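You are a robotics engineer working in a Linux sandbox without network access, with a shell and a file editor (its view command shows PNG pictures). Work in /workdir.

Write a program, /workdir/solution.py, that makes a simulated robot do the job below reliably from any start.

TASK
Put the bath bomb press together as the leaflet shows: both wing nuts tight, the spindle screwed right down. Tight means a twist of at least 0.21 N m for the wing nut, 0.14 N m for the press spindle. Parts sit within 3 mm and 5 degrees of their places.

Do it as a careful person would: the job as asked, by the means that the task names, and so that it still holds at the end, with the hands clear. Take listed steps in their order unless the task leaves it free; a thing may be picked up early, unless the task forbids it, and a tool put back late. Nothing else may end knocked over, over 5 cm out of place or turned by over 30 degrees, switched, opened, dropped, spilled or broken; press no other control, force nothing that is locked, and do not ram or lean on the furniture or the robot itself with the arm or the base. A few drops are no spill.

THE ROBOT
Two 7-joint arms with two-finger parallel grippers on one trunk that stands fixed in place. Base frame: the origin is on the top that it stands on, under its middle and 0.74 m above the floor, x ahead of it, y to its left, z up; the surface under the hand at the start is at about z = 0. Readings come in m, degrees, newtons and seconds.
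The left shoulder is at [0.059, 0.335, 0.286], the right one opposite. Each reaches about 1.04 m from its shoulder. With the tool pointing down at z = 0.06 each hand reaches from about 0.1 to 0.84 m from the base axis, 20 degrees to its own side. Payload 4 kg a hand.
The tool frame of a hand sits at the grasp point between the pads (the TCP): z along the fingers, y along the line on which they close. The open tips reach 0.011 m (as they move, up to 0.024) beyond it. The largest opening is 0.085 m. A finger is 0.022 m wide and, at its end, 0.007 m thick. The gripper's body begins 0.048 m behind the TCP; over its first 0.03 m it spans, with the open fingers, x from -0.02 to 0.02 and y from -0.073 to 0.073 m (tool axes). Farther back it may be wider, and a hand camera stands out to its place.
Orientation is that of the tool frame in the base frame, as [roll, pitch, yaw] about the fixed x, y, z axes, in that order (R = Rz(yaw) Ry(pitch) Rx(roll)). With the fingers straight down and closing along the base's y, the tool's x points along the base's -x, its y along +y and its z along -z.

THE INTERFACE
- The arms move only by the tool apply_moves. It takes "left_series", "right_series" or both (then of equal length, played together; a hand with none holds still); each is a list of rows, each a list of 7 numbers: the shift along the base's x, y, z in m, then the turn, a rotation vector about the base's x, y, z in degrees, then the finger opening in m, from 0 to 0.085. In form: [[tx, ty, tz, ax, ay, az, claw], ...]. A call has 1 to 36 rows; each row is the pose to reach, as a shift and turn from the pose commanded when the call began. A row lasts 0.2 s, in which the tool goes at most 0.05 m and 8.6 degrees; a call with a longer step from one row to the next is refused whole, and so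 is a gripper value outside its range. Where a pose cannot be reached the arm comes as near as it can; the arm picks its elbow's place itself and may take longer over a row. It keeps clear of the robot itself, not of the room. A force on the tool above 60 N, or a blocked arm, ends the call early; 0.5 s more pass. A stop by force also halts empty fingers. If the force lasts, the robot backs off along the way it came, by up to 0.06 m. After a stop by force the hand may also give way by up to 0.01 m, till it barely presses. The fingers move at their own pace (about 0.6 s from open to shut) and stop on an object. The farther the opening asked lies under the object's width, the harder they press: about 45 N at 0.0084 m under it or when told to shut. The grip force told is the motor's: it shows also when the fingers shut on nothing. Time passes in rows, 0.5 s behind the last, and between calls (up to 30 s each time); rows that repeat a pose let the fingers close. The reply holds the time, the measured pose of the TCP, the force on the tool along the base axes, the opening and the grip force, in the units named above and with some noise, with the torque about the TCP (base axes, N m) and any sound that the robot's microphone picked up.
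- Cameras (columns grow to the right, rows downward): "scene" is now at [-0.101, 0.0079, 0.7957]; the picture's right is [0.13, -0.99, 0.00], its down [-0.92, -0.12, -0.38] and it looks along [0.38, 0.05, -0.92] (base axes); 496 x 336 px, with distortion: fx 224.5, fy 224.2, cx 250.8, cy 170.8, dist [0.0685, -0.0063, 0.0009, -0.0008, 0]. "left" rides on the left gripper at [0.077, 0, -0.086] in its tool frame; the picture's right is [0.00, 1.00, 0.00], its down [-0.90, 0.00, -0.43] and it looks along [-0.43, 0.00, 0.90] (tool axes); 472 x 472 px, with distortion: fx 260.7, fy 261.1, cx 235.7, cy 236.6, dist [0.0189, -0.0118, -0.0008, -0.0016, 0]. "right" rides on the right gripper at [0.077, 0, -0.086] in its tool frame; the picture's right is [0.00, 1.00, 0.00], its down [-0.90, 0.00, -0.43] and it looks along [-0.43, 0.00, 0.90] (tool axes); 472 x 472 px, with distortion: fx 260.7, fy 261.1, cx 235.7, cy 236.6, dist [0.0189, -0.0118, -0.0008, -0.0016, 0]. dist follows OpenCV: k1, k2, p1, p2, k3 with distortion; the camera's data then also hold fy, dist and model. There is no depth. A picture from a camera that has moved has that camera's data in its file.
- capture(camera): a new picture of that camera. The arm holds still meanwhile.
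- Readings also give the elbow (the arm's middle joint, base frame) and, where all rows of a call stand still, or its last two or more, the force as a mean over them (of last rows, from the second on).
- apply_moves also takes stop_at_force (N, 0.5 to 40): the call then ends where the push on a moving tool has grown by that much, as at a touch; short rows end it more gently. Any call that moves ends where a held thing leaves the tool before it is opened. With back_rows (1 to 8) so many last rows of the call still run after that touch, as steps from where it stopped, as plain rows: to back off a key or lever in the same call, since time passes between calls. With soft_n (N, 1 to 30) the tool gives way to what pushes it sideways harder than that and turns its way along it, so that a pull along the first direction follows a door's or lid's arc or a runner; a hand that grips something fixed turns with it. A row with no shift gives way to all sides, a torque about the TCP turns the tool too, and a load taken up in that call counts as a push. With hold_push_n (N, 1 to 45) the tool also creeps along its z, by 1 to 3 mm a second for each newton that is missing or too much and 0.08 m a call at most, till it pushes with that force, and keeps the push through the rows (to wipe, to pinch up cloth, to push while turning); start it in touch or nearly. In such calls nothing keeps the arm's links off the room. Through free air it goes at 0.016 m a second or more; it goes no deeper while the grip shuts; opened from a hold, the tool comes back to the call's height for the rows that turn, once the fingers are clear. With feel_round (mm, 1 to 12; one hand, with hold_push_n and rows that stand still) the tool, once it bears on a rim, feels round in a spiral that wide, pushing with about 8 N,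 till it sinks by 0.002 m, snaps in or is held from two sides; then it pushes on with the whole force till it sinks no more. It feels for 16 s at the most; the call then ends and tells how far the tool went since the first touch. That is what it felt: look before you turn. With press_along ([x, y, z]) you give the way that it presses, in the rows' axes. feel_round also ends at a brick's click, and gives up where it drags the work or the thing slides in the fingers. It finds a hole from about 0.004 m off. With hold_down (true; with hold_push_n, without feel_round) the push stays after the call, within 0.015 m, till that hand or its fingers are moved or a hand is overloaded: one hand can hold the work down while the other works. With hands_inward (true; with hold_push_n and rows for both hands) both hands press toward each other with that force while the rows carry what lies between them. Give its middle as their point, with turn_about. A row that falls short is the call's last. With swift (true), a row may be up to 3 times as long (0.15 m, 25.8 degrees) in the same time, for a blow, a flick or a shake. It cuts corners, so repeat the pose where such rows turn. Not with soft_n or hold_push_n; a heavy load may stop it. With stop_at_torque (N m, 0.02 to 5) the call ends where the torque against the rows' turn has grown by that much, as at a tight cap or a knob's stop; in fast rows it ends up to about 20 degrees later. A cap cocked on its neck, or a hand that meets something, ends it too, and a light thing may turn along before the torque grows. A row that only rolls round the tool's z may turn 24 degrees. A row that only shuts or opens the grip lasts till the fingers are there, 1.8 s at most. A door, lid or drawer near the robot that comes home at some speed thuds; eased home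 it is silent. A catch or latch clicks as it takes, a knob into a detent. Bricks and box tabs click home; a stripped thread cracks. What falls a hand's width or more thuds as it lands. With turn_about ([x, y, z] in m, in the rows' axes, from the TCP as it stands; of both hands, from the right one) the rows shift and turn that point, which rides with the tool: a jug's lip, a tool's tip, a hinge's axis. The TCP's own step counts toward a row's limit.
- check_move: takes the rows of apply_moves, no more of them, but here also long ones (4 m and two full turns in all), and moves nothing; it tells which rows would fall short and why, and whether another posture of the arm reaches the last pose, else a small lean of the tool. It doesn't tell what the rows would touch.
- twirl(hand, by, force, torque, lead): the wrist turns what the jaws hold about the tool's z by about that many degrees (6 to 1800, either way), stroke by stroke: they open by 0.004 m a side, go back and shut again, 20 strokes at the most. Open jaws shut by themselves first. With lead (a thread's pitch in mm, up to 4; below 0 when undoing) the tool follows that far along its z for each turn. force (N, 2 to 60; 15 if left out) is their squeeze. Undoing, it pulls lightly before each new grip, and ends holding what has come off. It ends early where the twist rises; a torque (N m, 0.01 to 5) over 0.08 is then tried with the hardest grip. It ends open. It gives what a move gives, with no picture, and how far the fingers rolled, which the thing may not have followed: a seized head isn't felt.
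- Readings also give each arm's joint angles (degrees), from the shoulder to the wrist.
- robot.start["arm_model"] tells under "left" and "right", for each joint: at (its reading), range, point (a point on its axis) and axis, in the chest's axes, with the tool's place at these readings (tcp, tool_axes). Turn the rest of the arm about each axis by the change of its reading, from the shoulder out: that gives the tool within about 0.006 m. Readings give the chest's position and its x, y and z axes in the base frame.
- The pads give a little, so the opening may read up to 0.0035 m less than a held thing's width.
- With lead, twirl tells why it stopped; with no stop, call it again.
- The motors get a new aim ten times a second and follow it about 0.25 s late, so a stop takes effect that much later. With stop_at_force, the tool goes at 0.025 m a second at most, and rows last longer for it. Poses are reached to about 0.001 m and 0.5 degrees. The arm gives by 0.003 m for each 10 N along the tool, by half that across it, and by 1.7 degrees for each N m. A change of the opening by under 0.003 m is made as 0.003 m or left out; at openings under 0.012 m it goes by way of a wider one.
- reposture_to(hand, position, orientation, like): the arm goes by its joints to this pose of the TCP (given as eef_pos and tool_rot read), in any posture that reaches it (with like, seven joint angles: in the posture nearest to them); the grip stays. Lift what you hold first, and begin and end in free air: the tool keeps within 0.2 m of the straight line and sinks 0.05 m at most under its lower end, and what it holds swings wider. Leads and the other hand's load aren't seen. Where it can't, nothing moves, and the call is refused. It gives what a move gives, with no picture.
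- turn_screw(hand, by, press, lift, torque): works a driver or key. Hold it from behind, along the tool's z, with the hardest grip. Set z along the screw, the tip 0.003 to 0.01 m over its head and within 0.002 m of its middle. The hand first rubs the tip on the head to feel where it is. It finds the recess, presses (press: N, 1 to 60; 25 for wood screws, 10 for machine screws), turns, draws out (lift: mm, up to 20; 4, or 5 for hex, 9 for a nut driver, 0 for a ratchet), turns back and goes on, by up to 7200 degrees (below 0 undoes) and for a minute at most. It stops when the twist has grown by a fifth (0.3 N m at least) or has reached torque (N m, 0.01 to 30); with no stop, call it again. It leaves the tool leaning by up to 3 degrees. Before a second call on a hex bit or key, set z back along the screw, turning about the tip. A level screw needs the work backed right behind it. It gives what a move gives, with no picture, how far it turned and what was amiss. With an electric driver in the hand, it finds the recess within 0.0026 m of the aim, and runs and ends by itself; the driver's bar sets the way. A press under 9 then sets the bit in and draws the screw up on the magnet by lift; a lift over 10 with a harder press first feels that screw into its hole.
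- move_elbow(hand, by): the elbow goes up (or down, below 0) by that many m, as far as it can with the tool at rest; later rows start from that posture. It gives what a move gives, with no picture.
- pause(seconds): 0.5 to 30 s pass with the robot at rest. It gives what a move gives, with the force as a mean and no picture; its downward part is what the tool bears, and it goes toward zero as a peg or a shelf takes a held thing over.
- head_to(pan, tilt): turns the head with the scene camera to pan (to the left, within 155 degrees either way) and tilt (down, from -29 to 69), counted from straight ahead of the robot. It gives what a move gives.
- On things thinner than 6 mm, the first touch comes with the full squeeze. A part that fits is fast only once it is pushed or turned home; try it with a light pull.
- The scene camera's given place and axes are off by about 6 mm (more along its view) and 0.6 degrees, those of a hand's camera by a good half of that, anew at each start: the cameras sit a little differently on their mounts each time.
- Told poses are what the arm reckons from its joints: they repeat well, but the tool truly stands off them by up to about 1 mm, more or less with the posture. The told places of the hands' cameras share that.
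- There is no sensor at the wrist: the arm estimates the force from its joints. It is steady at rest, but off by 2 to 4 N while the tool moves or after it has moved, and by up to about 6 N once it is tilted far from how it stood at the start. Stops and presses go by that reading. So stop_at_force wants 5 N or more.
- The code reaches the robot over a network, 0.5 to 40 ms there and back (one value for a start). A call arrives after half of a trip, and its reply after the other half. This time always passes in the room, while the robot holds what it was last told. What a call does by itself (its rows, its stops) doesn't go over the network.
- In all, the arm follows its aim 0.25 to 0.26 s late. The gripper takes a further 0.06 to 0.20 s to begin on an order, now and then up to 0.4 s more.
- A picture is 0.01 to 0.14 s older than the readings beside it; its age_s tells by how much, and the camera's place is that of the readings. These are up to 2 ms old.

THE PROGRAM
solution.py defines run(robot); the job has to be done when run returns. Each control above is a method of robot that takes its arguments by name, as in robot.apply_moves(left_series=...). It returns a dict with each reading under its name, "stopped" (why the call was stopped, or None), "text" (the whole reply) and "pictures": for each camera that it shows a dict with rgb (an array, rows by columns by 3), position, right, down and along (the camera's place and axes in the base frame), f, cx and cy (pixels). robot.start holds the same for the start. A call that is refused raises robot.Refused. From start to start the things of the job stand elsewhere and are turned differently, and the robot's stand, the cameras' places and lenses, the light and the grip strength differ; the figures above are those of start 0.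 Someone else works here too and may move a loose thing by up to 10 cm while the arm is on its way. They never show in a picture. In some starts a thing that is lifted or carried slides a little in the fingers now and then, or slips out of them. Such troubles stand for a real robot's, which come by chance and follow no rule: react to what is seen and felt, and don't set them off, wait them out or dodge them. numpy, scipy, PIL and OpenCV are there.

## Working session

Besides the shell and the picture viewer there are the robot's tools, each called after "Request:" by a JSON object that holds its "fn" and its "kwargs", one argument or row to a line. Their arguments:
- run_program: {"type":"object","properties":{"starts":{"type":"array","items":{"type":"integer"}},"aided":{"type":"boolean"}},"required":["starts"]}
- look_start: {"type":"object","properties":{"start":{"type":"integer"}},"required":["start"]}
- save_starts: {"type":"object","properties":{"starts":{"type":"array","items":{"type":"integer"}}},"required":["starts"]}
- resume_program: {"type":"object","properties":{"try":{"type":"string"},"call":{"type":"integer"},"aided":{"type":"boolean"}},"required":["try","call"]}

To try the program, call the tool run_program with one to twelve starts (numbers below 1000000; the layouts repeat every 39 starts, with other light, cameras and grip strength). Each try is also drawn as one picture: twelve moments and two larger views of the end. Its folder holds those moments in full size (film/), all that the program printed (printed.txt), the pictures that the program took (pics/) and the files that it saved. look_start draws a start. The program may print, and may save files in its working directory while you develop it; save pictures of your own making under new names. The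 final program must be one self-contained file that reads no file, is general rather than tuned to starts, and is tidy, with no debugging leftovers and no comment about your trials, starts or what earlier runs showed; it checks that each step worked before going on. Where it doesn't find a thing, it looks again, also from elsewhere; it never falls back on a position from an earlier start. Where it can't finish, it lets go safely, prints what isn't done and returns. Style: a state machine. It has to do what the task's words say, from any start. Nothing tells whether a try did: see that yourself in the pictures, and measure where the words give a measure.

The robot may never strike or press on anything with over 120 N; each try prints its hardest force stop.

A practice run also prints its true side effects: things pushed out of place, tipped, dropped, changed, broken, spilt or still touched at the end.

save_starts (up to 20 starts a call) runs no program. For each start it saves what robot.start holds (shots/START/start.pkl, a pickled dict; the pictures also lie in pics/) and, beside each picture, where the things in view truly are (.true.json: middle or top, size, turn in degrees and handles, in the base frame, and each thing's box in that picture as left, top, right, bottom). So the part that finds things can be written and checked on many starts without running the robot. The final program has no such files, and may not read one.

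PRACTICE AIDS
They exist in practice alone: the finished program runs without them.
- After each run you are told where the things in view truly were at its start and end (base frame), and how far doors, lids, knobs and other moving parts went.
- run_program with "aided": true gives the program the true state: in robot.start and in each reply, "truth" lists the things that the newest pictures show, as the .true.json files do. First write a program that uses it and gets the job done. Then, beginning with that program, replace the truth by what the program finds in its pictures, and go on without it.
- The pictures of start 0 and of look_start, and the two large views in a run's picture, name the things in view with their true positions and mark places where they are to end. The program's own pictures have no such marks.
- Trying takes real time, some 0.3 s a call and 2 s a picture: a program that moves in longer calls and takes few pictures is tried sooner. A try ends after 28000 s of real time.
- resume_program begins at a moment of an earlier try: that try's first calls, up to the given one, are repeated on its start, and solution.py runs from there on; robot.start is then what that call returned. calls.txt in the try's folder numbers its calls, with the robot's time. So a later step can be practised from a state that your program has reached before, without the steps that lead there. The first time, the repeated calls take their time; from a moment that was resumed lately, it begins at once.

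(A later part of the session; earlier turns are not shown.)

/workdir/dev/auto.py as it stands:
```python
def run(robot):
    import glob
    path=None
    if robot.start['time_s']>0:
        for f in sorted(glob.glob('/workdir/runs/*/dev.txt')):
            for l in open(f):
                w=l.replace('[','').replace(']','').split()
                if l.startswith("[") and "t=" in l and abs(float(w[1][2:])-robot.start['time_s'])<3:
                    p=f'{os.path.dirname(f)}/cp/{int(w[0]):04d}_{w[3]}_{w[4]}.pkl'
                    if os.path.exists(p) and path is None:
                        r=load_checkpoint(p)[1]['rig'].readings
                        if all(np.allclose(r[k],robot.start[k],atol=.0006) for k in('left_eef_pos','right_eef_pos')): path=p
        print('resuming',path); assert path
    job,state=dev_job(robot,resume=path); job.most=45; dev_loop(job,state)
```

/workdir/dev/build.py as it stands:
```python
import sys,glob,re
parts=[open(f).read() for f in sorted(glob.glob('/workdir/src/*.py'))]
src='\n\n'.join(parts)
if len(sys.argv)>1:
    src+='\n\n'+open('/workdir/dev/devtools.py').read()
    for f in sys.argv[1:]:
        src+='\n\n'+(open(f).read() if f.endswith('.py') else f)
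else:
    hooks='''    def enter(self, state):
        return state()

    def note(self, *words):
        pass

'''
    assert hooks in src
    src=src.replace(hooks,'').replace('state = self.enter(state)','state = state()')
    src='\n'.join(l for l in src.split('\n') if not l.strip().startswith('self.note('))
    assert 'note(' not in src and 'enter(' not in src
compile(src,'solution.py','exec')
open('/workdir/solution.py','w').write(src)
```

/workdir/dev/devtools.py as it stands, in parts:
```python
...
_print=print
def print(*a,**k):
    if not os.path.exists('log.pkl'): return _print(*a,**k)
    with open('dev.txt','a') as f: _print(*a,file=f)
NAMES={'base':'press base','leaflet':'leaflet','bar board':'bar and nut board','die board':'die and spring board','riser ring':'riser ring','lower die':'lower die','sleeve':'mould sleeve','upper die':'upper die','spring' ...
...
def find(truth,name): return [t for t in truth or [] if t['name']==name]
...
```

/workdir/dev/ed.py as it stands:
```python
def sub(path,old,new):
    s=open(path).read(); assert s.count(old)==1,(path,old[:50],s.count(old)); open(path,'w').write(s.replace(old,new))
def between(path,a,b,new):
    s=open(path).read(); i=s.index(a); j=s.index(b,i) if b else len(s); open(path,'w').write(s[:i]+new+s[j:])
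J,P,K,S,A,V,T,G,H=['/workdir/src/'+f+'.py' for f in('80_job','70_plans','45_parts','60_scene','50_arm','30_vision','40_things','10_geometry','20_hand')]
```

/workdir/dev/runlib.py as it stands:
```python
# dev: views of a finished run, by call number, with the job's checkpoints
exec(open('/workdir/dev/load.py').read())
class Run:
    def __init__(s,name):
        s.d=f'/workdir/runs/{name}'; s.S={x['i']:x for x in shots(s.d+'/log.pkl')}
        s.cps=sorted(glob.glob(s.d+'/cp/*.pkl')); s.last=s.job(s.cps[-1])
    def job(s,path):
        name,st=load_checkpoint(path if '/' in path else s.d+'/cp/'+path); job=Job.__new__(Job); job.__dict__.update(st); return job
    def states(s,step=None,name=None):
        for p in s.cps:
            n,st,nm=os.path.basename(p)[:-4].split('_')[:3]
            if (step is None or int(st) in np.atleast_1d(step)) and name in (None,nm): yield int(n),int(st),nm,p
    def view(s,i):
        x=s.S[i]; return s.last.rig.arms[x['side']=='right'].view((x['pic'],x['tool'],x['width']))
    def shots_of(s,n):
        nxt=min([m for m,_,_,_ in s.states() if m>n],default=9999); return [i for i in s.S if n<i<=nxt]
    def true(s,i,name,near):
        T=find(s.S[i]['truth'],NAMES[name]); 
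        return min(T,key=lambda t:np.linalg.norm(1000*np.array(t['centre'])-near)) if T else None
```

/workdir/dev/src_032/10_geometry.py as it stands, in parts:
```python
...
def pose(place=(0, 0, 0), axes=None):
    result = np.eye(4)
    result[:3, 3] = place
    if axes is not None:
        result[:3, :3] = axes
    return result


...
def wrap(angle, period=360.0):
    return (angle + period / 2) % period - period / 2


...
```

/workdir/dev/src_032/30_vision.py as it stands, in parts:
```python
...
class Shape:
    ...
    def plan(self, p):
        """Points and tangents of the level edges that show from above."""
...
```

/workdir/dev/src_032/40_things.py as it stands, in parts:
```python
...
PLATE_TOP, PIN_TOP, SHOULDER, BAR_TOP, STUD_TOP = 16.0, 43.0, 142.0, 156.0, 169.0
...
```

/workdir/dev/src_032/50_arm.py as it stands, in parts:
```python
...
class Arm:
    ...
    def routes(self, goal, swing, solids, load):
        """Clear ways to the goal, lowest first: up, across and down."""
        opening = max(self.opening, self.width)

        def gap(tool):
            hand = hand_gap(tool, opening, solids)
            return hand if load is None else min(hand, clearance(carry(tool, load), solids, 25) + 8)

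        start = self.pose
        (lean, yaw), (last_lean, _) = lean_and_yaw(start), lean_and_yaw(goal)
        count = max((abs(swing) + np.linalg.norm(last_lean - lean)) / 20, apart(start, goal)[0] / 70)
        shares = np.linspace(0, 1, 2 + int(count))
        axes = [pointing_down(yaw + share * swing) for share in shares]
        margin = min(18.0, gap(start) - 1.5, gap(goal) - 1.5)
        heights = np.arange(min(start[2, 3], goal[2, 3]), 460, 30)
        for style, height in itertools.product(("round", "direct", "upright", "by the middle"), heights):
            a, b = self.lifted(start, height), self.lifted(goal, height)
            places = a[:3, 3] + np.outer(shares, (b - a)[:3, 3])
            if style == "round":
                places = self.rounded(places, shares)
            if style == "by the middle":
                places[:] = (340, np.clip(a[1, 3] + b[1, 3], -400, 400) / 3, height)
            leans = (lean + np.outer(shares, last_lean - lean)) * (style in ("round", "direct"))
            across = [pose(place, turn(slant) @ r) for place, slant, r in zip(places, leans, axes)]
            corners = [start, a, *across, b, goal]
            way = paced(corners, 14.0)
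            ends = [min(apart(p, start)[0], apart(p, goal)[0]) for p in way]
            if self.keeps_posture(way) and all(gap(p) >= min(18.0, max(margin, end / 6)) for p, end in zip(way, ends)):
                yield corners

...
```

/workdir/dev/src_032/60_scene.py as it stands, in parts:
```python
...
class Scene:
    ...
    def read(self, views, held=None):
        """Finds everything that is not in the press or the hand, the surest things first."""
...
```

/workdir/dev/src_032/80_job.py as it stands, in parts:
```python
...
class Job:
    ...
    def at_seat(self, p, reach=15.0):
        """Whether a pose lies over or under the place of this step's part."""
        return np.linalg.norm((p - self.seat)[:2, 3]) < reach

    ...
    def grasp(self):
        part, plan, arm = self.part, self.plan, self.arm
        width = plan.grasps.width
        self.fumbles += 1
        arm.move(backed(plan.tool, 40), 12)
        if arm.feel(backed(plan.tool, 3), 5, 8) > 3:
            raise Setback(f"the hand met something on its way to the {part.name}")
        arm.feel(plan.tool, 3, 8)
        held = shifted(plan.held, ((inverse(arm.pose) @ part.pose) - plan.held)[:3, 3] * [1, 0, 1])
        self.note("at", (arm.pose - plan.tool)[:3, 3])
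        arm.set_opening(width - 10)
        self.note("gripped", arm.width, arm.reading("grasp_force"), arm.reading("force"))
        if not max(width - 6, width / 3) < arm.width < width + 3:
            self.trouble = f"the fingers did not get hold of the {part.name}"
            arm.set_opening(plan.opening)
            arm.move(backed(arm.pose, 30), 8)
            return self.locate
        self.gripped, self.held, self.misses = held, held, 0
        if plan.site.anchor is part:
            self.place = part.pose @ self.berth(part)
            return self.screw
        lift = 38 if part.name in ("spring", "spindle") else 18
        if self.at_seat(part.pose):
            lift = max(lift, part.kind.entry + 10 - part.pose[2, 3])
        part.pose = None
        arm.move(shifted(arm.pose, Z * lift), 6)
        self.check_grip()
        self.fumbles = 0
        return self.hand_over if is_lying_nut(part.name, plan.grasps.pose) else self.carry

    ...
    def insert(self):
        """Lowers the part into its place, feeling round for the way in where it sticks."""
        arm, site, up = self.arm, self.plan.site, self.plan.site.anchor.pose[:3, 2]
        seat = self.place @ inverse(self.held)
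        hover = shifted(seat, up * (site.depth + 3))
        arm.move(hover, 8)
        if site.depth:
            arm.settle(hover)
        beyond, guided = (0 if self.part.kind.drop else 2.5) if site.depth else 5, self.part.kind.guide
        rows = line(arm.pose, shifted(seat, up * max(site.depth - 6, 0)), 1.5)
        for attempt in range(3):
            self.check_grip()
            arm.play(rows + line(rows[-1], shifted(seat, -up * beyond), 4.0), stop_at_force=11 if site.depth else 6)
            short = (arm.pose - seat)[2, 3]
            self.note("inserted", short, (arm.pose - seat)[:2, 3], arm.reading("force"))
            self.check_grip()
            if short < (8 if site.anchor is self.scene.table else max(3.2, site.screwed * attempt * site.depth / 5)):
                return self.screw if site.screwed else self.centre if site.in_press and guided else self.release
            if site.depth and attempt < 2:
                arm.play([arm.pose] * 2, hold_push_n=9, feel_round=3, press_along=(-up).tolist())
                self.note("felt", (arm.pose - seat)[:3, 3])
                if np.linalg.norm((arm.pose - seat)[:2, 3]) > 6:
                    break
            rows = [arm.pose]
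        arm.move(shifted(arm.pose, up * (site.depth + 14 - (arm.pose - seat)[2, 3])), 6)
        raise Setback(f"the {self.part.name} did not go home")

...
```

View /tmp/m.jpg

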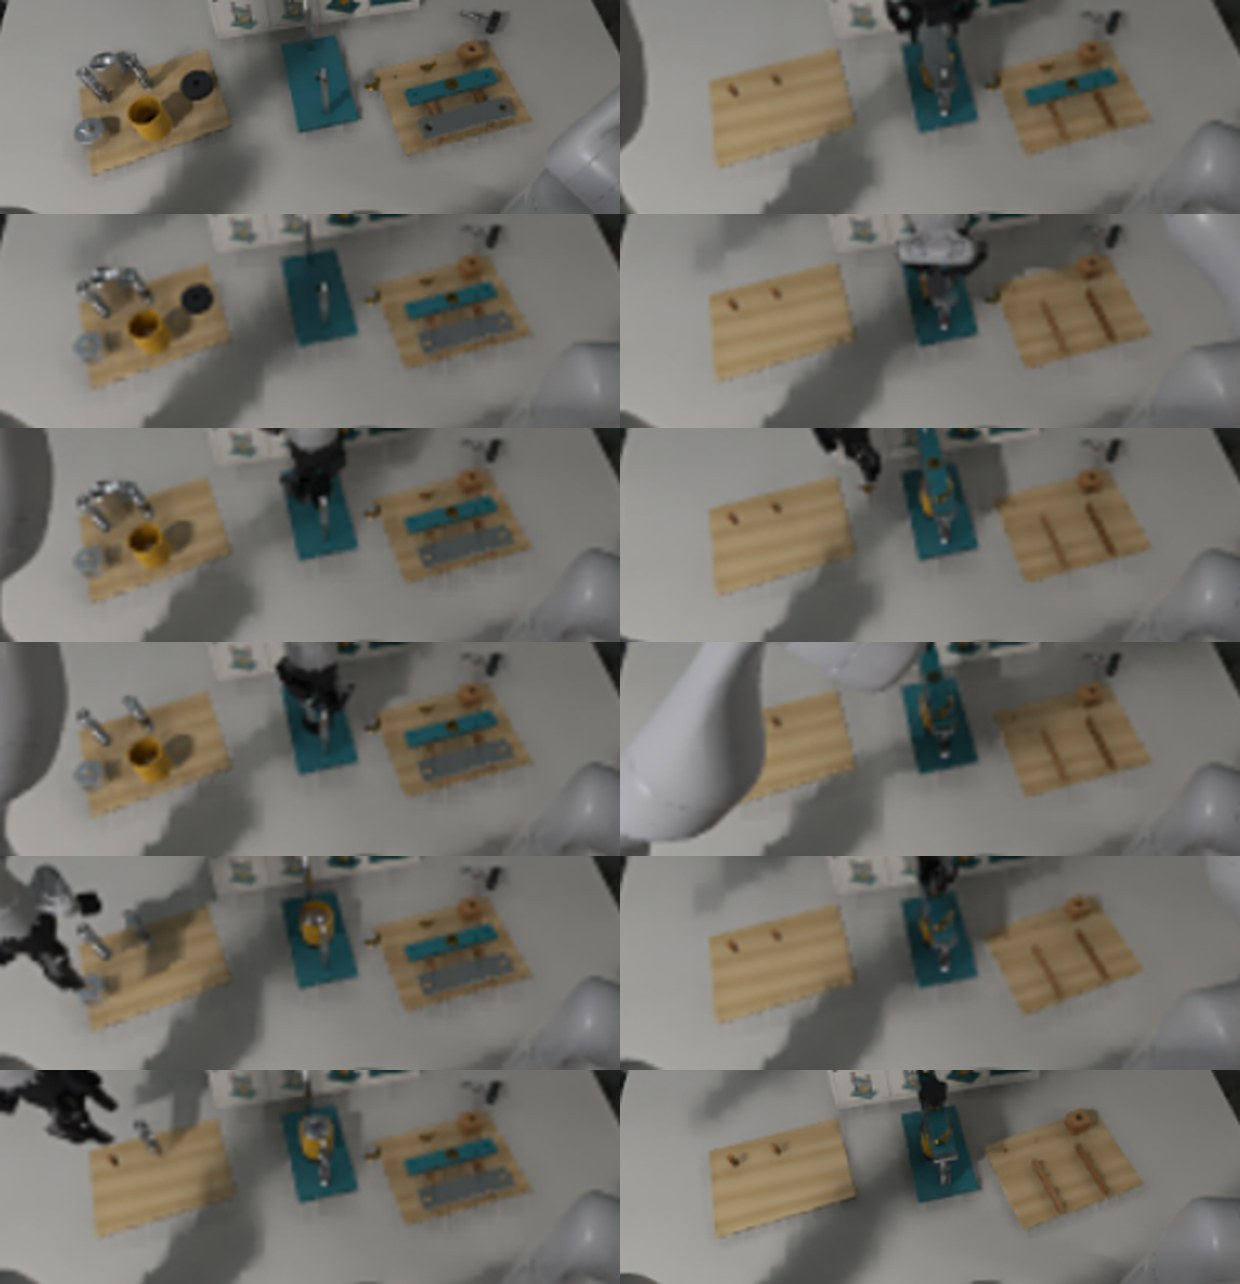

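```bash
cd /workdir && python3 dev/build.py dev/auto.py && cat > dev/moved.py <<'E'
exec(open('/workdir/dev/runlib.py').read())
for pat in sys.argv[1:]:
  for d in sorted(glob.glob(f'/workdir/runs/{pat}*')):
    if not os.path.exists(d+'/log.pkl'): continue
    R=Run(d.split('/')[-1]); o=[]; cps=list(R.states())
    for b in ('bar board','die board','base','leaflet'):
        last=None
        for i in sorted(R.S):
            T=find(R.S[i]['truth'],NAMES.get(b,b))
            if not T: continue
            c=1000*np.array(T[0]['centre'])[:2]; y=T[0].get('yaw',T[0].get('turn'))
            if last is not None and (np.linalg.norm(c-last[1])>3 or abs(wrap(y-last[2]))>2):
                sts=[f'{st}{nm[:4]}' for n,st,nm,p in cps if last[0]-3<=n<i]
                o.append(f'{b[:3]} {last[0]}-{i} {np.linalg.norm(c-last[1]):.0f}mm {wrap(y-last[2]):.0f}deg '+','.join(sts[-5:]))
            last=(i,c,y)
    if o: _print(d.split('/')[-1],' | '.join(o),flush=True)
E
timeout 500 python3 dev/moved.py 027_ 028_ 030_ 031_ | cut -c1-260
```

```text
030_start44 bar 630-641 3mm 0deg 10inse,10carr,10reco
030_start49 bas 32-50 26mm 0deg 0choo,0make,0surv
030_start55 bar 246-264 19mm 0deg 6make,6surv
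031_start85 bar 320-338 21mm -1deg 6make,6surv
031_start96 die 215-223 4mm -1deg 5appr,5gras,5carr
031_start97 bar 249-267 28mm -1deg 6make,6surv | bar 662-674 4mm 0deg 10inse,10rele,10loca
```

Request:
{"fn": "run_program", "kwargs": {
  "starts": [99,103,98],
  "aided": true
}}

```text
start 99: the program ran to its end; ended at 1238 s after 679 calls; force stops 0; side effects: none; picture: runs/033_start99/film.png
truly, at the start (base frame, m): press base middle [0.374, -0.032, 0.085], turned 6.0 degrees; riser ring middle [0.392, 0.191, 0.015], turned 22.0 degrees; lower die middle [0.445, 0.354, 0.024], turned 20.0 degrees; mould sleeve middle [0.32, 0.262, 0.039], turned 30.0 degrees; upper die middle [0.312, 0.363, 0.032], turned 95.0 degrees; press platen middle [0.257, -0.282, 0.024], turned -81.0 degrees; cross bar middle [0.321, -0.271, 0.029], turned -81.0 degrees; return spring middle [0.404, 0.281, 0.059], turned -75.0 degrees; return spring middle [0.385, 0.353, 0.059], turned -75.0 degrees; press spindle middle [0.473, -0.367, 0.021], turned -29.0 degrees; wing nut middle [0.355, -0.135, 0.007], turned 113.0 degrees; wing nut middle [0.375, -0.242, 0.017], turned -81.0 degrees; leaflet middle [0.61, -0.046, 0.133], turned -86.0 degrees; bar and nut board middle [0.316, -0.272, 0.021], turned -81.0 degrees; die and spring board middle [0.361, 0.269, 0.018], turned -75.0 degrees
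truly, at the end (base frame, m): press base middle [0.375, -0.032, 0.085], turned 6.0 degrees; riser ring middle [0.375, -0.031, 0.023], turned 27.0 degrees; mould sleeve middle [0.375, -0.032, 0.061], turned 35.0 degrees; upper die middle [0.375, -0.032, 0.092], turned 102.0 degrees; press platen middle [0.375, -0.032, 0.122], turned 6.0 degrees; cross bar middle [0.375, -0.032, 0.151], turned 5.0 degrees; return spring middle [0.445, -0.025, 0.067], turned -58.0 degrees; return spring middle [0.306, -0.039, 0.067], turned -68.0 degrees; press spindle middle [0.375, -0.032, 0.165], turned 110.0 degrees; wing nut middle [0.444, -0.025, 0.166], turned 21.0 degrees; wing nut middle [0.305, -0.039, 0.166], turned -43.0 degrees; bar and nut board middle [0.316, -0.272, 0.021], turned -81.0 degrees; die and spring board middle [0.361, 0.269, 0.018], turned -75.0 degrees

start 103: the program ran to its end; ended at 1381 s after 796 calls; force stops 0; side effects: none; picture: runs/033_start103/film.png
truly, at the start (base frame, m): press base middle [0.221, 0.023, 0.085], turned -101.0 degrees; riser ring middle [0.199, 0.203, 0.015], turned 172.0 degrees; lower die middle [0.38, 0.41, 0.023], turned 156.0 degrees; mould sleeve middle [0.195, 0.311, 0.036], turned -36.0 degrees; upper die middle [0.228, 0.394, 0.032], turned -7.0 degrees; press platen middle [0.212, -0.245, 0.024], turned -92.0 degrees; cross bar middle [0.277, -0.247, 0.029], turned -92.0 degrees; return spring middle [0.342, 0.276, 0.059], turned -99.0 degrees; return spring middle [0.354, 0.35, 0.059], turned -99.0 degrees; press spindle middle [0.385, -0.319, 0.015], turned -153.0 degrees; wing nut middle [0.368, -0.036, 0.007], turned -59.0 degrees; wing nut middle [0.331, -0.2, 0.015],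 turned -152.0 degrees; leaflet middle [0.563, -0.004, 0.133], turned -88.0 degrees; bar and nut board middle [0.272, -0.247, 0.021], turned -92.0 degrees; die and spring board middle [0.298, 0.283, 0.018], turned -99.0 degrees
truly, at the end (base frame, m): press base middle [0.221, 0.023, 0.085], turned -101.0 degrees; riser ring middle [0.221, 0.023, 0.023], turned -137.0 degrees; mould sleeve middle [0.221, 0.023, 0.061], turned 33.0 degrees; upper die middle [0.222, 0.023, 0.092], turned 21.0 degrees; press platen middle [0.221, 0.023, 0.122], turned -101.0 degrees; cross bar middle [0.221, 0.023, 0.151], turned -101.0 degrees; return spring middle [0.207, -0.045, 0.067], turned -105.0 degrees; return spring middle [0.235, 0.092, 0.067], turned -107.0 degrees; press spindle middle [0.221, 0.023, 0.165], turned -56.0 degrees; wing nut middle [0.208, -0.045, 0.166], turned 179.0 degrees; wing nut middle [0.234, 0.092, 0.166], turned -32.0 degrees; die and spring board middle [0.298, 0.283, 0.018], turned -99.0 degrees; bar and nut board middle [0.271, -0.247, 0.021], turned -92.0 degrees

start 98: the program ran to its end; ended at 1283 s after 731 calls; force stops 0; side effects: none; picture: runs/033_start98/film.png
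truly, at the start (base frame, m): press base middle [0.208, 0.008, 0.085], turned -25.0 degrees; riser ring middle [0.205, 0.169, 0.015], turned -146.0 degrees; lower die middle [0.199, 0.364, 0.027], turned 56.0 degrees; mould sleeve middle [0.321, 0.183, 0.039], turned 78.0 degrees; upper die middle [0.385, 0.303, 0.028], turned 37.0 degrees; press platen middle [0.189, -0.266, 0.024], turned -91.0 degrees; cross bar middle [0.254, -0.267, 0.029], turned -91.0 degrees; return spring middle [0.322, 0.288, 0.059], turned -90.0 degrees; return spring middle [0.322, 0.363, 0.059], turned -90.0 degrees; press spindle middle [0.424, -0.314, 0.021], turned -40.0 degrees; wing nut middle [0.351, -0.1, 0.007], turned 126.0 degrees; wing nut middle [0.351, -0.251, 0.007], turned 69.0 degrees; leaflet middle [0.579, -0.013, 0.133], turned -91.0 degrees; bar and nut board middle [0.249, -0.267, 0.021], turned -91.0 degrees; die and spring board middle [0.277, 0.288, 0.018], turned -90.0 degrees
truly, at the end (base frame, m): press base middle [0.208, 0.008, 0.085], turned -25.0 degrees; riser ring middle [0.207, 0.007, 0.023], turned -158.0 degrees; mould sleeve middle [0.207, 0.008, 0.061], turned 3.0 degrees; upper die middle [0.208, 0.008, 0.092], turned 73.0 degrees; press platen middle [0.208, 0.008, 0.122], turned -25.0 degrees; cross bar middle [0.208, 0.008, 0.151], turned -25.0 degrees; return spring middle [0.271, -0.022, 0.067], turned -92.0 degrees; return spring middle [0.144, 0.038, 0.067], turned -79.0 degrees; press spindle middle [0.208, 0.008, 0.165], turned 20.0 degrees; wing nut middle [0.271, -0.021, 0.166], turned -172.0 degrees; wing nut middle [0.144, 0.037, 0.166], turned 179.0 degrees; die and spring board middle [0.277, 0.288, 0.018], turned -90.0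 degrees; bar and nut board middle [0.249, -0.267, 0.021], turned -91.0 degrees
```

```bash
cd /workdir; python3 dev/build.py && cmp solution.py dev/solution_032.py && ls runs/032_start99/pics | head -4 && awk '$2>205 && $2<330 {printf "%s:%s:%s ", $1,$2,substr($4,1,3)}' runs/032_start99/calls.txt; echo; echo; awk '$2>925 && $2<1095 {printf "%s:%s:%s ", $1,$2,substr($4,1,3)}' runs/032_start99/calls.txt; python3 dev/ev.py 033_ | cut -c1-300
```

```text
000_left.json
000_left.png
000_right.json
000_right.png
144:207.2:app 145:207.2:cap 146:207.7:che 147:210.4:app 148:210.4:cap 149:210.6:che 150:213.7:app 151:213.7:cap 152:214.2:che 153:215.4:app 154:215.4:cap 155:216.6:app 156:218.7:app 157:219.4:app 158:220.6:app 159:221.7:app 160:221.9:che 161:225.8:app 162:225.8:cap 163:227.0:che 164:229.3:app 165:229.3:cap 166:231.4:app 167:232.1:app 168:232.8:app 169:233.5:app 170:234.3:app 171:237.4:app 172:238.7:app 173:240.3:app 174:240.4:che 175:241.1:app 176:241.1:cap 177:241.3:che 178:244.2:app 179:244.3:cap 180:245.0:che 181:247.5:app 182:247.5:cap 183:247.7:che 184:249.8:app 185:249.8:cap 186:250.4:che 187:251.5:app 188:251.6:cap 189:252.7:app 190:254.9:app 191:255.8:app 192:256.9:app 193:258.9:app 194:259.1:che 195:263.3:app 196:263.4:cap 197:264.8:che 198:267.1:app 199:267.1:cap 200:269.4:app 201:270.1:app 202:270.9:app 203:271.6:app 204:272.3:app 205:275.1:app 206:287.6:app 207:290.7:app 208:291.9:app 209:293.4:app 210:293.5:che 211:294.6:app 212:294.7:cap 213:294.8:che 214:297.1:app 215:297.1:cap 216:298.5:che 217:301.0:app 218:301.1:cap 219:301.2:che 220:303.3:app 221:303.4:cap 222:304.2:che 223:305.7:app 224:305.8:cap 225:306.9:app 226:309.1:app 227:309.8:app 228:310.9:app 229:312.9:app 230:313.0:che 231:316.2:app 232:316.2:cap 233:317.1:che 234:319.4:app 235:319.4:cap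 236:321.4:app 237:322.1:app 238:322.9:app 239:323.6:app 240:324.3:app 

557:927.0:app 558:927.7:app 559:928.9:app 560:932.5:app 561:933.7:app 562:941.8:app 563:942.9:app 564:946.6:app 565:947.8:app 566:950.1:app 567:951.4:app 568:952.5:app 569:953.7:app 570:954.8:app 571:956.2:app 572:957.3:app 573:958.4:app 574:959.4:app 575:960.7:app 576:961.9:app 577:963.0:app 578:963.9:app 579:965.2:app 580:966.4:app 581:967.5:app 582:968.4:app 583:969.7:app 584:970.8:app 585:972.4:app 586:972.5:che 587:973.2:app 588:976.0:mov 589:976.0:cap 590:976.2:che 591:979.4:app 592:979.4:cap 593:980.2:che 594:984.7:app 595:984.8:che 596:987.9:app 597:987.9:cap 598:988.1:che 599:991.8:app 600:991.8:cap 601:997.9:che 602:1003.4:app 603:1005.9:mov 604:1005.9:cap 605:1007.0:app 606:1009.2:app 607:1010.1:app 608:1011.2:app 609:1013.2:app 610:1013.3:che 611:1018.0:app 612:1018.0:cap 613:1019.5:che 614:1021.4:app 615:1021.4:cap 616:1023.7:app 617:1024.4:app 618:1025.2:app 619:1025.9:app 620:1029.4:app 621:1030.8:app 622:1032.3:app 623:1032.6:che 624:1037.1:app 625:1037.2:cap 626:1037.3:che 627:1040.2:app 628:1040.2:cap 629:1040.5:che 630:1041.6:app 631:1041.6:cap 632:1042.8:app 633:1044.9:app 634:1045.9:app 635:1047.0:app 636:1048.9:app 637:1049.0:che 638:1052.3:app 639:1052.3:cap 640:1053.3:che 641:1055.6:app 642:1055.6:cap 643:1058.0:app 644:1060.7:app 645:1065.8:app 646:1067.4:app 647:1070.9:app 648:1072.0:app 649:1077.2:app 650:1078.1:app 651:1081.6:app 652:1082.7:app 653:1088.6:app 654:1089.6:app 655:1093.1:app 656:1094.2:app == 033_start103 [794 t=1375 cpu=141] 11 finish spindle states [10, 9, 10, 10, 9, 9, 9, 9, 20, 16, 27, 2]
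   340:8han; 468:9han; 585:DETOUR; 654:10gra SLIP; 654:10gra!the spindle is not in the fingers; 661:10sur
   8scr:14 180/-0.0/T0.03 55/-0.1/T0.3 7/-0.2/T0.38 | 9scr:16 7/-0.1/T0.29 7/-0.1/T0.31 6/-0.2/T0.46 | 10scr:14 159/-0.4/T0.2 6/-0.4/T0.18 14/-0.5/T0.78
== 033_start98 [729 t=1278 cpu=129] 11 finish spindle states [10, 9, 10, 10, 9, 9, 9, 9, 16, 19, 21, 2]
   117:2ins felt; 190:4ins felt; 316:8han; 464:9han; 599:10car held0.31
   8scr:16 11/-0.1/T0.19 8/-0.2/T0.28 8/-0.2/T0.4 | 9scr:16 56/-0.2/T0.19 8/-0.2/T0.31 13/-0.2/T0.55 | 10scr:15 143/-0.5/T0.26 2/-0.5/T0.27 4/-0.5/T0.68
== 033_start99 [677 t=1234 cpu=110] 11 finish spindle states [10, 9, 10, 10, 9, 9, 9, 9, 9, 16, 15, 2]
   0:DETOUR; 126:2ins felt; 227:5ins felt; 439:9han
   8scr:19 8/-1.6/T0.25 7/-1.6/T0.26 8/-1.7/T0.52 | 9scr:16 34/-0.1/T0.1 29/-0.2/T0.3 6/-0.2/T0.44 | 10scr:14 180/0.4/T0.03 180/-0.5/T0.27 1/-0.5/T0.78
```

```bash
cd /workdir && ls runs/032_start99/pics/*.png | sed 's/.*\///' | tr '\n' ' ' | cut -c1-1700; echo; cat runs/032_start99/pics/$(ls runs/032_start99/pics | grep json | tail -1) | head -c 600
```

```text
000_left.png 000_right.png 000_scene.png 011_left.png 014_left.png 018_left.png 021_left.png 034_right.png 037_right.png 040_right.png 044_right.png 051_left.png 055_left.png 058_left.png 068_left.png 072_left.png 085_left.png 090_left.png 093_left.png 097_left.png 100_left.png 109_left.png 113_left.png 125_left.png 128_left.png 132_left.png 135_left.png 138_left.png 147_left.png 150_left.png 165_left.png 168_left.png 171_left.png 175_left.png 178_left.png 187_left.png 190_left.png 202_left.png 205_left.png 208_left.png 211_left.png 215_left.png 223_left.png 227_left.png 241_left.png 244_left.png 247_left.png 251_left.png 254_left.png 262_left.png 266_left.png 279_left.png 282_left.png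 285_left.png 288_left.png 291_left.png 300_left.png 303_left.png 311_left.png 314_left.png 319_right.png 322_right.png 325_right.png 334_right.png 337_right.png 348_right.png 351_right.png 360_right.png 363_right.png 366_right.png 369_right.png 372_right.png 382_right.png 386_right.png 463_right.png 466_right.png 469_right.png 473_right.png 476_right.png 482_right.png 485_right.png 492_right.png 496_right.png 500_right.png 507_right.png 511_right.png 522_left.png 530_left.png 534_left.png 538_left.png 546_left.png 549_left.png 640_left.png 643_left.png 648_right.png 651_right.png 655_right.png 663_right.png 666_right.png 677_right.png 680_right.png 683_right.png 691_right.png 694_right.png 759_right.png 762_right.png 

{"position": [0.4429, 0.0071, 0.3365], "right": [0.5008, -0.8656, -0.0043], "down": [-0.7797, -0.4532, 0.4321], "along": [-0.376, -0.213, -0.9018], "f": 260.7, "cx": 235.7, "cy": 236.6, "fy": 261.1, "dist": [0.0189, -0.0118, -0.0008, -0.0016, 0], "model": "radial", "age_s": 0.028}
```

```bash
cd /workdir && cat > dev/fp.py <<'E'
# fp.py RUN call call ... : montage of the pictures of a final-form run, by call number
import sys,glob,json
from PIL import Image,ImageDraw
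d='/workdir/runs/'+sys.argv[1]
caps=[l.split() for l in open(d+'/calls.txt') if l.split()[3]=='capture']
pics=[p for p in sorted(glob.glob(d+'/pics/*.png'),key=lambda p:int(p.split('/')[-1].split('_')[0])) if '/000_' not in p]
assert len(caps)==len(pics),(len(caps),len(pics))
M={int(c[0]):(c[1],p) for c,p in zip(caps,pics)}
want=[]
for a in sys.argv[2:]:
    want+= [k for k in M if int(a.split('-')[0])<=k<=int(a.split('-')[-1])]
n=len(want); cols=min(n,4); S=400
out=Image.new('RGB',(S*cols,S*((n+cols-1)//cols)))
for k,c in enumerate(want):
    im=Image.open(M[c][1]).convert('RGB').resize((S,S)); ImageDraw.Draw(im).text((4,4),f'{c} t{M[c][0]}',fill=(255,255,0)); out.paste(im,((k%cols)*S,(k//cols)*S))
out.save('/tmp/m.jpg',quality=85)
E
python3 dev/fp.py 032_start99 182-199 218-224 612-639 && echo ok
```

```text
ok
```

View /tmp/m.jpg

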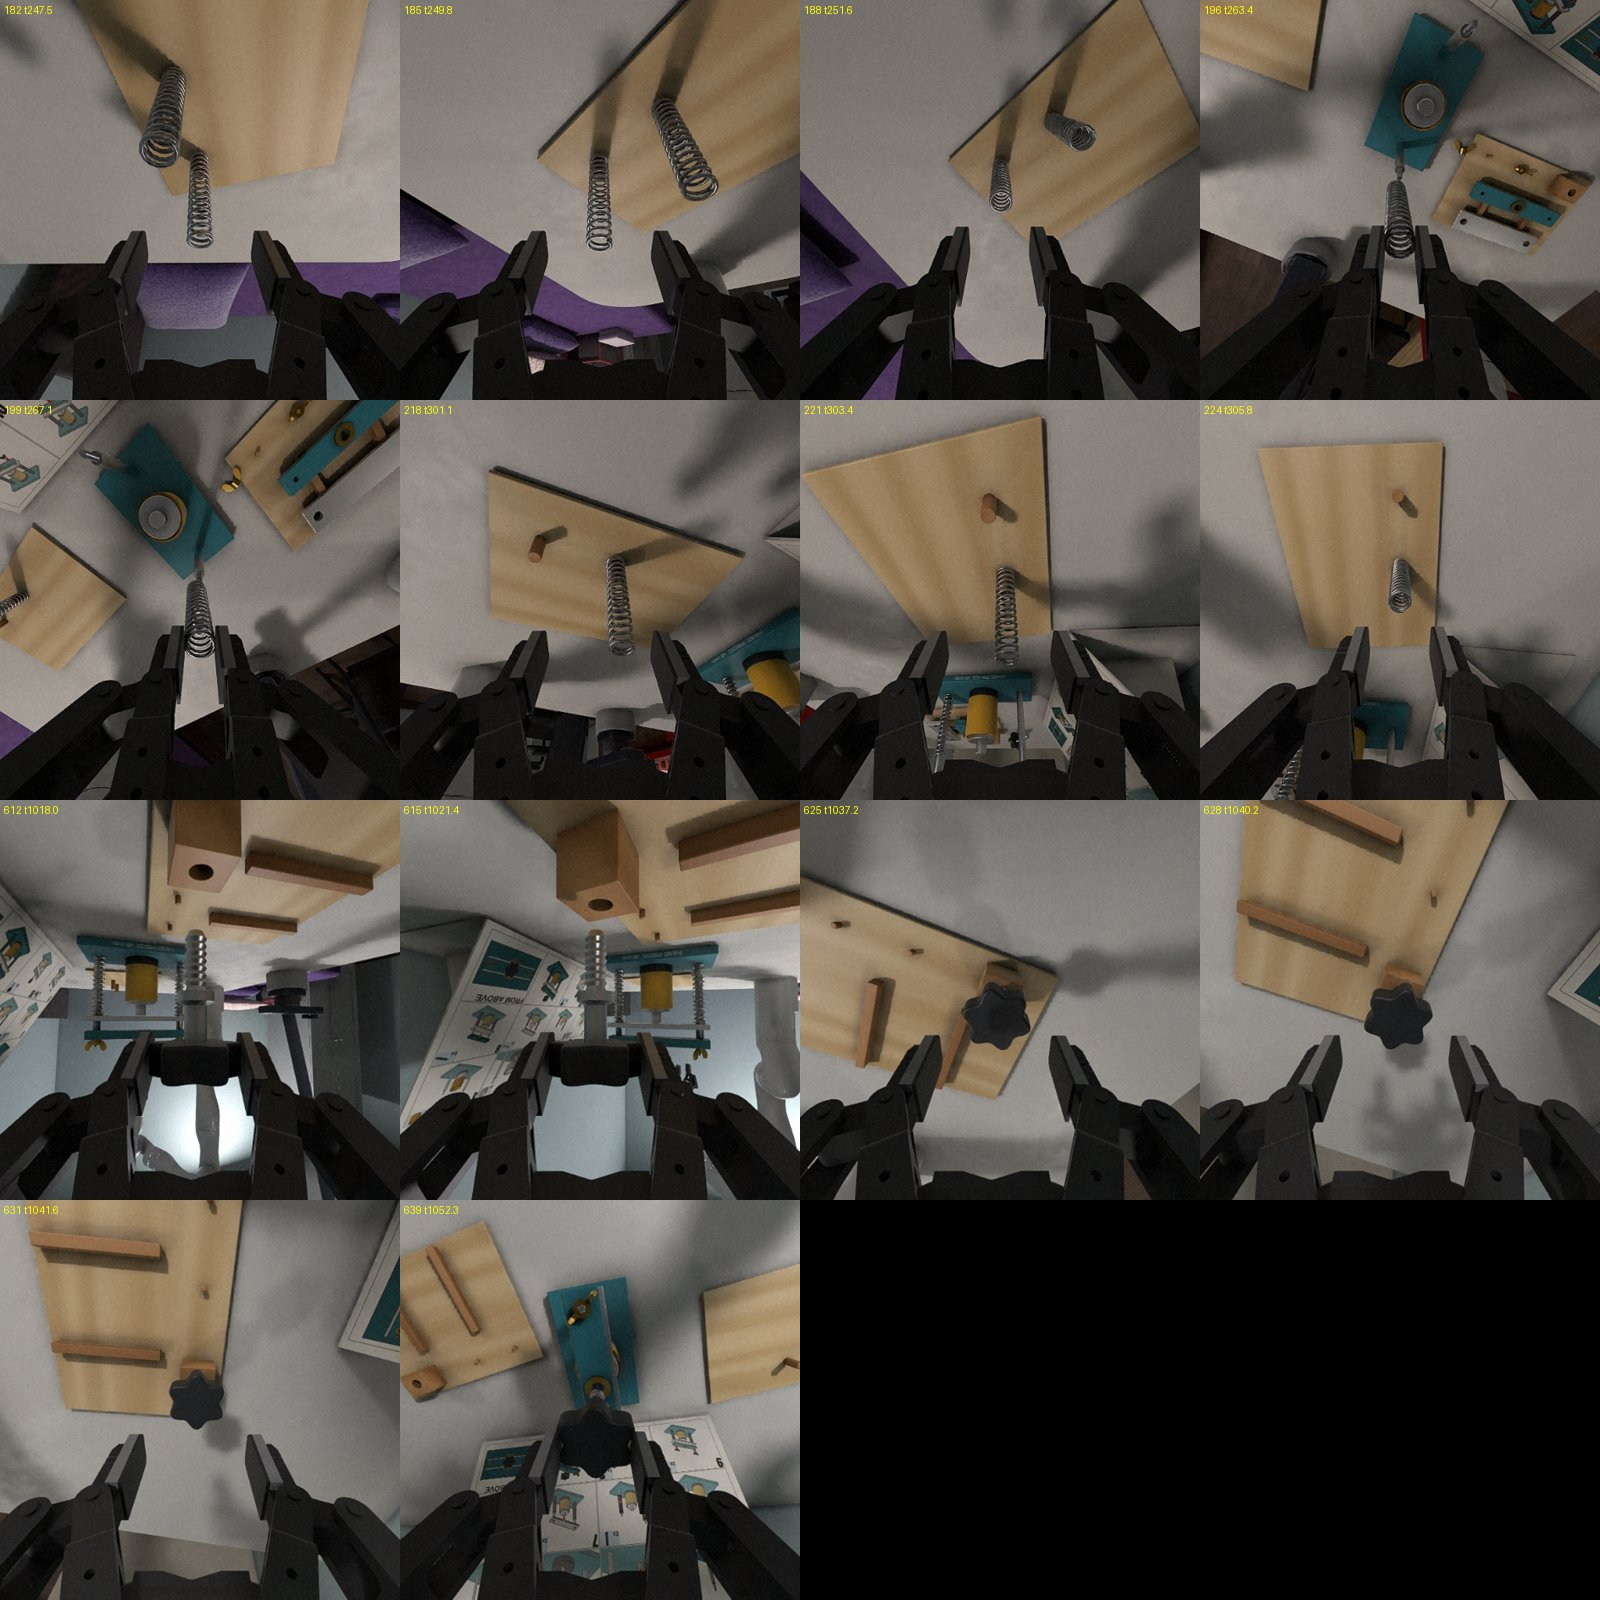

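```bash
cd /workdir && python3 - <<'E'
import glob,re,collections
C=collections.Counter(); G=collections.Counter(); runs=0; per=collections.Counter()
for f in sorted(glob.glob('/workdir/runs/02[4-8]*/dev.txt')+glob.glob('/workdir/runs/03*/dev.txt')):
    runs+=1
    for l in open(f):
        m=re.match(r'\[(\d+) t=(\d+) cpu=(\d+)\] (\d+) (\w+) ?(.*)',l)
        if m:
            st,nm,part=int(m[4]),m[5],m[6].strip()
            if nm=='grasp': G[part]+=1
        elif 'held thing left' in l: C[part,nm]+=1; per[f]+=1
print(runs,dict(G)); print(dict(C)); print(collections.Counter(per.values()))
E
sed -n '/def travel/,/def climb/p' src/50_arm.py | head -5; grep -n "cross bar" src/*.py | cut -c1-160
```

```text
67 {'riser ring': 91, 'lower die': 79, 'sleeve': 71, 'upper die': 67, 'spring': 144, 'platen': 66, 'cross bar': 63, 'wing nut': 270, 'spindle': 155}
{('sleeve', 'carry'): 3, ('wing nut', 'screw'): 1, ('wing nut', 'grasp'): 4, ('spring', 'carry'): 5, ('spring', 'grasp'): 1, ('riser ring', 'carry'): 5, ('lower die', 'carry'): 5, ('riser ring', 'grasp'): 2, ('spring', 'insert'): 1, ('wing nut', 'carry'): 3, ('platen', 'carry'): 1, ('cross bar', 'carry'): 1, ('wing nut', 'hand_over'): 6, ('spindle', 'grasp'): 2}
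Counter({1: 12, 2: 9, 3: 2, 4: 1})
    def travel(self, goal, solids, then=(), load=None):
        """Goes round the solids to the goal, in a posture that also serves the poses after it."""
        if self.chain.solve(goal) is None:
            raise Setback(f"the {self.side} arm cannot reach its goal")
        if self.reading("joint angles")[5] < 0:
src/45_parts.py:55:    "cross bar": Kind(CROSS_BAR, (Grip(7, 30, (0, 180), 11, 9),), STUD_TOP, SHOULDER, 180,
src/45_parts.py:62:                    guide="cross bar", thread=Thread(136.5, 1.75, 64, 2, 0.14))}
src/45_parts.py:66:         *(("spring", x) for x in POSTS), ("platen", 0.0), ("cross bar", 0.0),
src/60_scene.py:80:        bar = self.part("cross bar")
src/60_scene.py:137:        At first the cross bar and the platen, which lie on its rails, tell as much of the bar board.
src/60_scene.py:140:        bar, platen = self.part("cross bar"), self.part("platen")
src/60_scene.py:156:        on_bar = [kind.seat, kind.thread.start] if kind.thread and self.part("cross bar").in_press else []
src/60_scene.py:243:        for name in ("cross bar", "platen", "sleeve", "spindle", "riser ring", "upper die", "lower die", "wing nut"):
```

```bash
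cd /workdir && cat > /tmp/e.py <<'E'
exec(open('/workdir/dev/ed.py').read())
sub(J,"""        lift = 38 if part.name in ("spring", "spindle") else 18
        if self.at_seat(part.pose):
            lift = max(lift, part.kind.entry + 10 - part.pose[2, 3])
""","""        lift = 60 if part.name in ("spring", "spindle") else 18  # off its peg or block, even if it slides meanwhile
        if self.at_seat(part.pose):
            lift = max(lift, part.kind.entry + 25 - part.pose[2, 3])
""")
sub(A,"""        heights = np.arange(min(start[2, 3], goal[2, 3]), 460, 30)
""","""        heights = np.arange(min(start[2, 3], goal[2, 3]) if load is None else goal[2, 3], 460, 30)
""")
sub(J,"""        beyond, guided = (0 if self.part.kind.drop else 2.5) if site.depth else 5, self.part.kind.guide
""","""        beyond = (0 if kind.drop else 2.5) if site.depth else 5
        near = 8 if site.anchor is self.scene.table else 3.2
        if kind.drop and site.in_press:  # past the post's shoulder, a spring slides down by itself
            near = SHOULDER - 9 - kind.seat - kind.drop
""")
sub(J,"""        arm, site, up = self.arm, self.plan.site, self.plan.site.anchor.pose[:3, 2]
""","""        arm, kind, site, up = self.arm, self.part.kind, self.plan.site, self.plan.site.anchor.pose[:3, 2]
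""")
sub(J,"""            if short < (8 if site.anchor is self.scene.table else max(3.2, site.screwed * attempt * site.depth / 5)):
                return self.screw if site.screwed else self.centre if site.in_press and guided else self.release
""","""            if short < max(near, site.screwed * attempt * site.depth / 5):
                return self.screw if site.screwed else self.centre if site.in_press and kind.guide else self.release
""")
E
python3 /tmp/e.py && sed -n '/def insert/,/def screw/p' src/80_job.py; grep -h "inserted" runs/03[013]*/dev.txt runs/028*/dev.txt | wc -l; python3 - <<'E'
import glob,re
for f in sorted(glob.glob('/workdir/runs/02[5-8]*/dev.txt')+glob.glob('/workdir/runs/03*/dev.txt')):
    o=[]
    for l in open(f):
        m=re.match(r'\[(\d+) t=(\d+) cpu=(\d+)\] (\d+) (\w+) ?(.*)',l)
        if m: st=int(m[4]); continue
        if st in(4,5) and l.split()[0] in('inserted',) and abs(float(l.split()[1]))>3: o.append(l.split()[1])
    if o: print(f.split('/')[-2][-12:],*o,end=' | ')
E
```

```text
    def insert(self):
        """Lowers the part into its place, feeling round for the way in where it sticks."""
        arm, kind, site, up = self.arm, self.part.kind, self.plan.site, self.plan.site.anchor.pose[:3, 2]
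        seat = self.place @ inverse(self.held)
        hover = shifted(seat, up * (site.depth + 3))
        arm.move(hover, 8)
        if site.depth:
            arm.settle(hover)
        beyond = (0 if kind.drop else 2.5) if site.depth else 5
        near = 8 if site.anchor is self.scene.table else 3.2
        if kind.drop and site.in_press:  # past the post's shoulder, a spring slides down by itself
            near = SHOULDER - 9 - kind.seat - kind.drop
        rows = line(arm.pose, shifted(seat, up * max(site.depth - 6, 0)), 1.5)
        for attempt in range(3):
            self.check_grip()
            arm.play(rows + line(rows[-1], shifted(seat, -up * beyond), 4.0), stop_at_force=11 if site.depth else 6)
            short = (arm.pose - seat)[2, 3]
            self.note("inserted", short, (arm.pose - seat)[:2, 3], arm.reading("force"))
            self.check_grip()
            if short < max(near, site.screwed * attempt * site.depth / 5):
                return self.screw if site.screwed else self.centre if site.in_press and kind.guide else self.release
            if site.depth and attempt < 2:
                arm.play([arm.pose] * 2, hold_push_n=9, feel_round=3, press_along=(-up).tolist())
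                self.note("felt", (arm.pose - seat)[:3, 3])
                if np.linalg.norm((arm.pose - seat)[:2, 3]) > 6:
                    break
            rows = [arm.pose]
        arm.move(shifted(arm.pose, up * (site.depth + 14 - (arm.pose - seat)[2, 3])), 6)
        raise Setback(f"the {self.part.name} did not go home")

    def centre(self):
        """The sleeve and the upper die have play on their guides: sets them right on the base's axis."""
        arm, middle = self.arm, self.part.shape.middle
        error = (carry(self.seat, middle) - carry(arm.pose @ self.held, middle)) * [1, 1, 0]
        self.note("centre", error)
        if 0.8 < np.linalg.norm(error) < 5:
            low = shifted(arm.pose, error)
            arm.play([shifted(arm.pose, 5 * Z), shifted(low, 5 * Z)])
            arm.move(shifted(low, -Z), 3, stop_at_force=11)
            self.note("centred", (arm.pose - low)[:3, 3], arm.reading("force"))
        self.place = shifted(self.place, (arm.pose @ self.held - self.place)[:3, 3] * [1, 1, 0])
        return self.release

    def screw(self):
668
025_start10 123.83 | 025_start16 104.17 | 025_start3 108.85 | 025_start4 -4.55 | 026_start19 124.2 | 026_start22 104.3 | 026_start26 108.21 | 026_start4 109.82 | 026_start7 109.04 | 027_start45 110.48 107.31 | 027_start47 105.94 | 027_start48 105.7 | 027_start51 108.35 | 027_start53 106.79 | 027_start77 109.5 | 028_start56 103.41 | 028_start59 100.6 110.7 | 028_start60 105.89 104.56 | 028_start63 109.51 99.39 | 028_start64 107.17 106.37 | 028_start66 78.85 112.83 | 028_start68 109.7 103.8 | 028_start69 102.16 | 028_start70 110.2 | 030_start39 100.76 | 030_start40 103.78 | 030_start41 108.66 | 030_start42 131.2 103.2 136.21 108.31 | 030_start55 109.16 | 030_start73 105.43 | 030_start75 110.76 | 030_start76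 110.07 | 031_start100 124.36 95.46 | 031_start84 109.46 | 031_start86 103.61 | 031_start87 109.68 109.63 | 031_start89 136.9 104.9 | 031_start93 106.97 | 031_start96 97.01 44.4 -4.47 | 033_start98 108.81 | 033_start99 109.58 | 
```

```bash
cd /workdir && cat > /tmp/e.py <<'E'
exec(open('/workdir/dev/ed.py').read())
sub(J,"""        if kind.drop and site.in_press:  # past the post's shoulder, a spring slides down by itself
            near = SHOULDER - 9 - kind.seat - kind.drop
""","""        if kind.drop and site.in_press:  # well past the post's shoulder, a spring slides down by itself
            near = SHOULDER - 25 - kind.seat - kind.drop
""")
sub(J,"""                if np.linalg.norm((arm.pose - seat)[:2, 3]) > 6:
""","""                if np.linalg.norm((arm.pose - seat)[:2, 3]) > (12 if kind.drop else 6):
""")
E
python3 /tmp/e.py && python3 dev/build.py dev/auto.py
```

```text
(no output)
```

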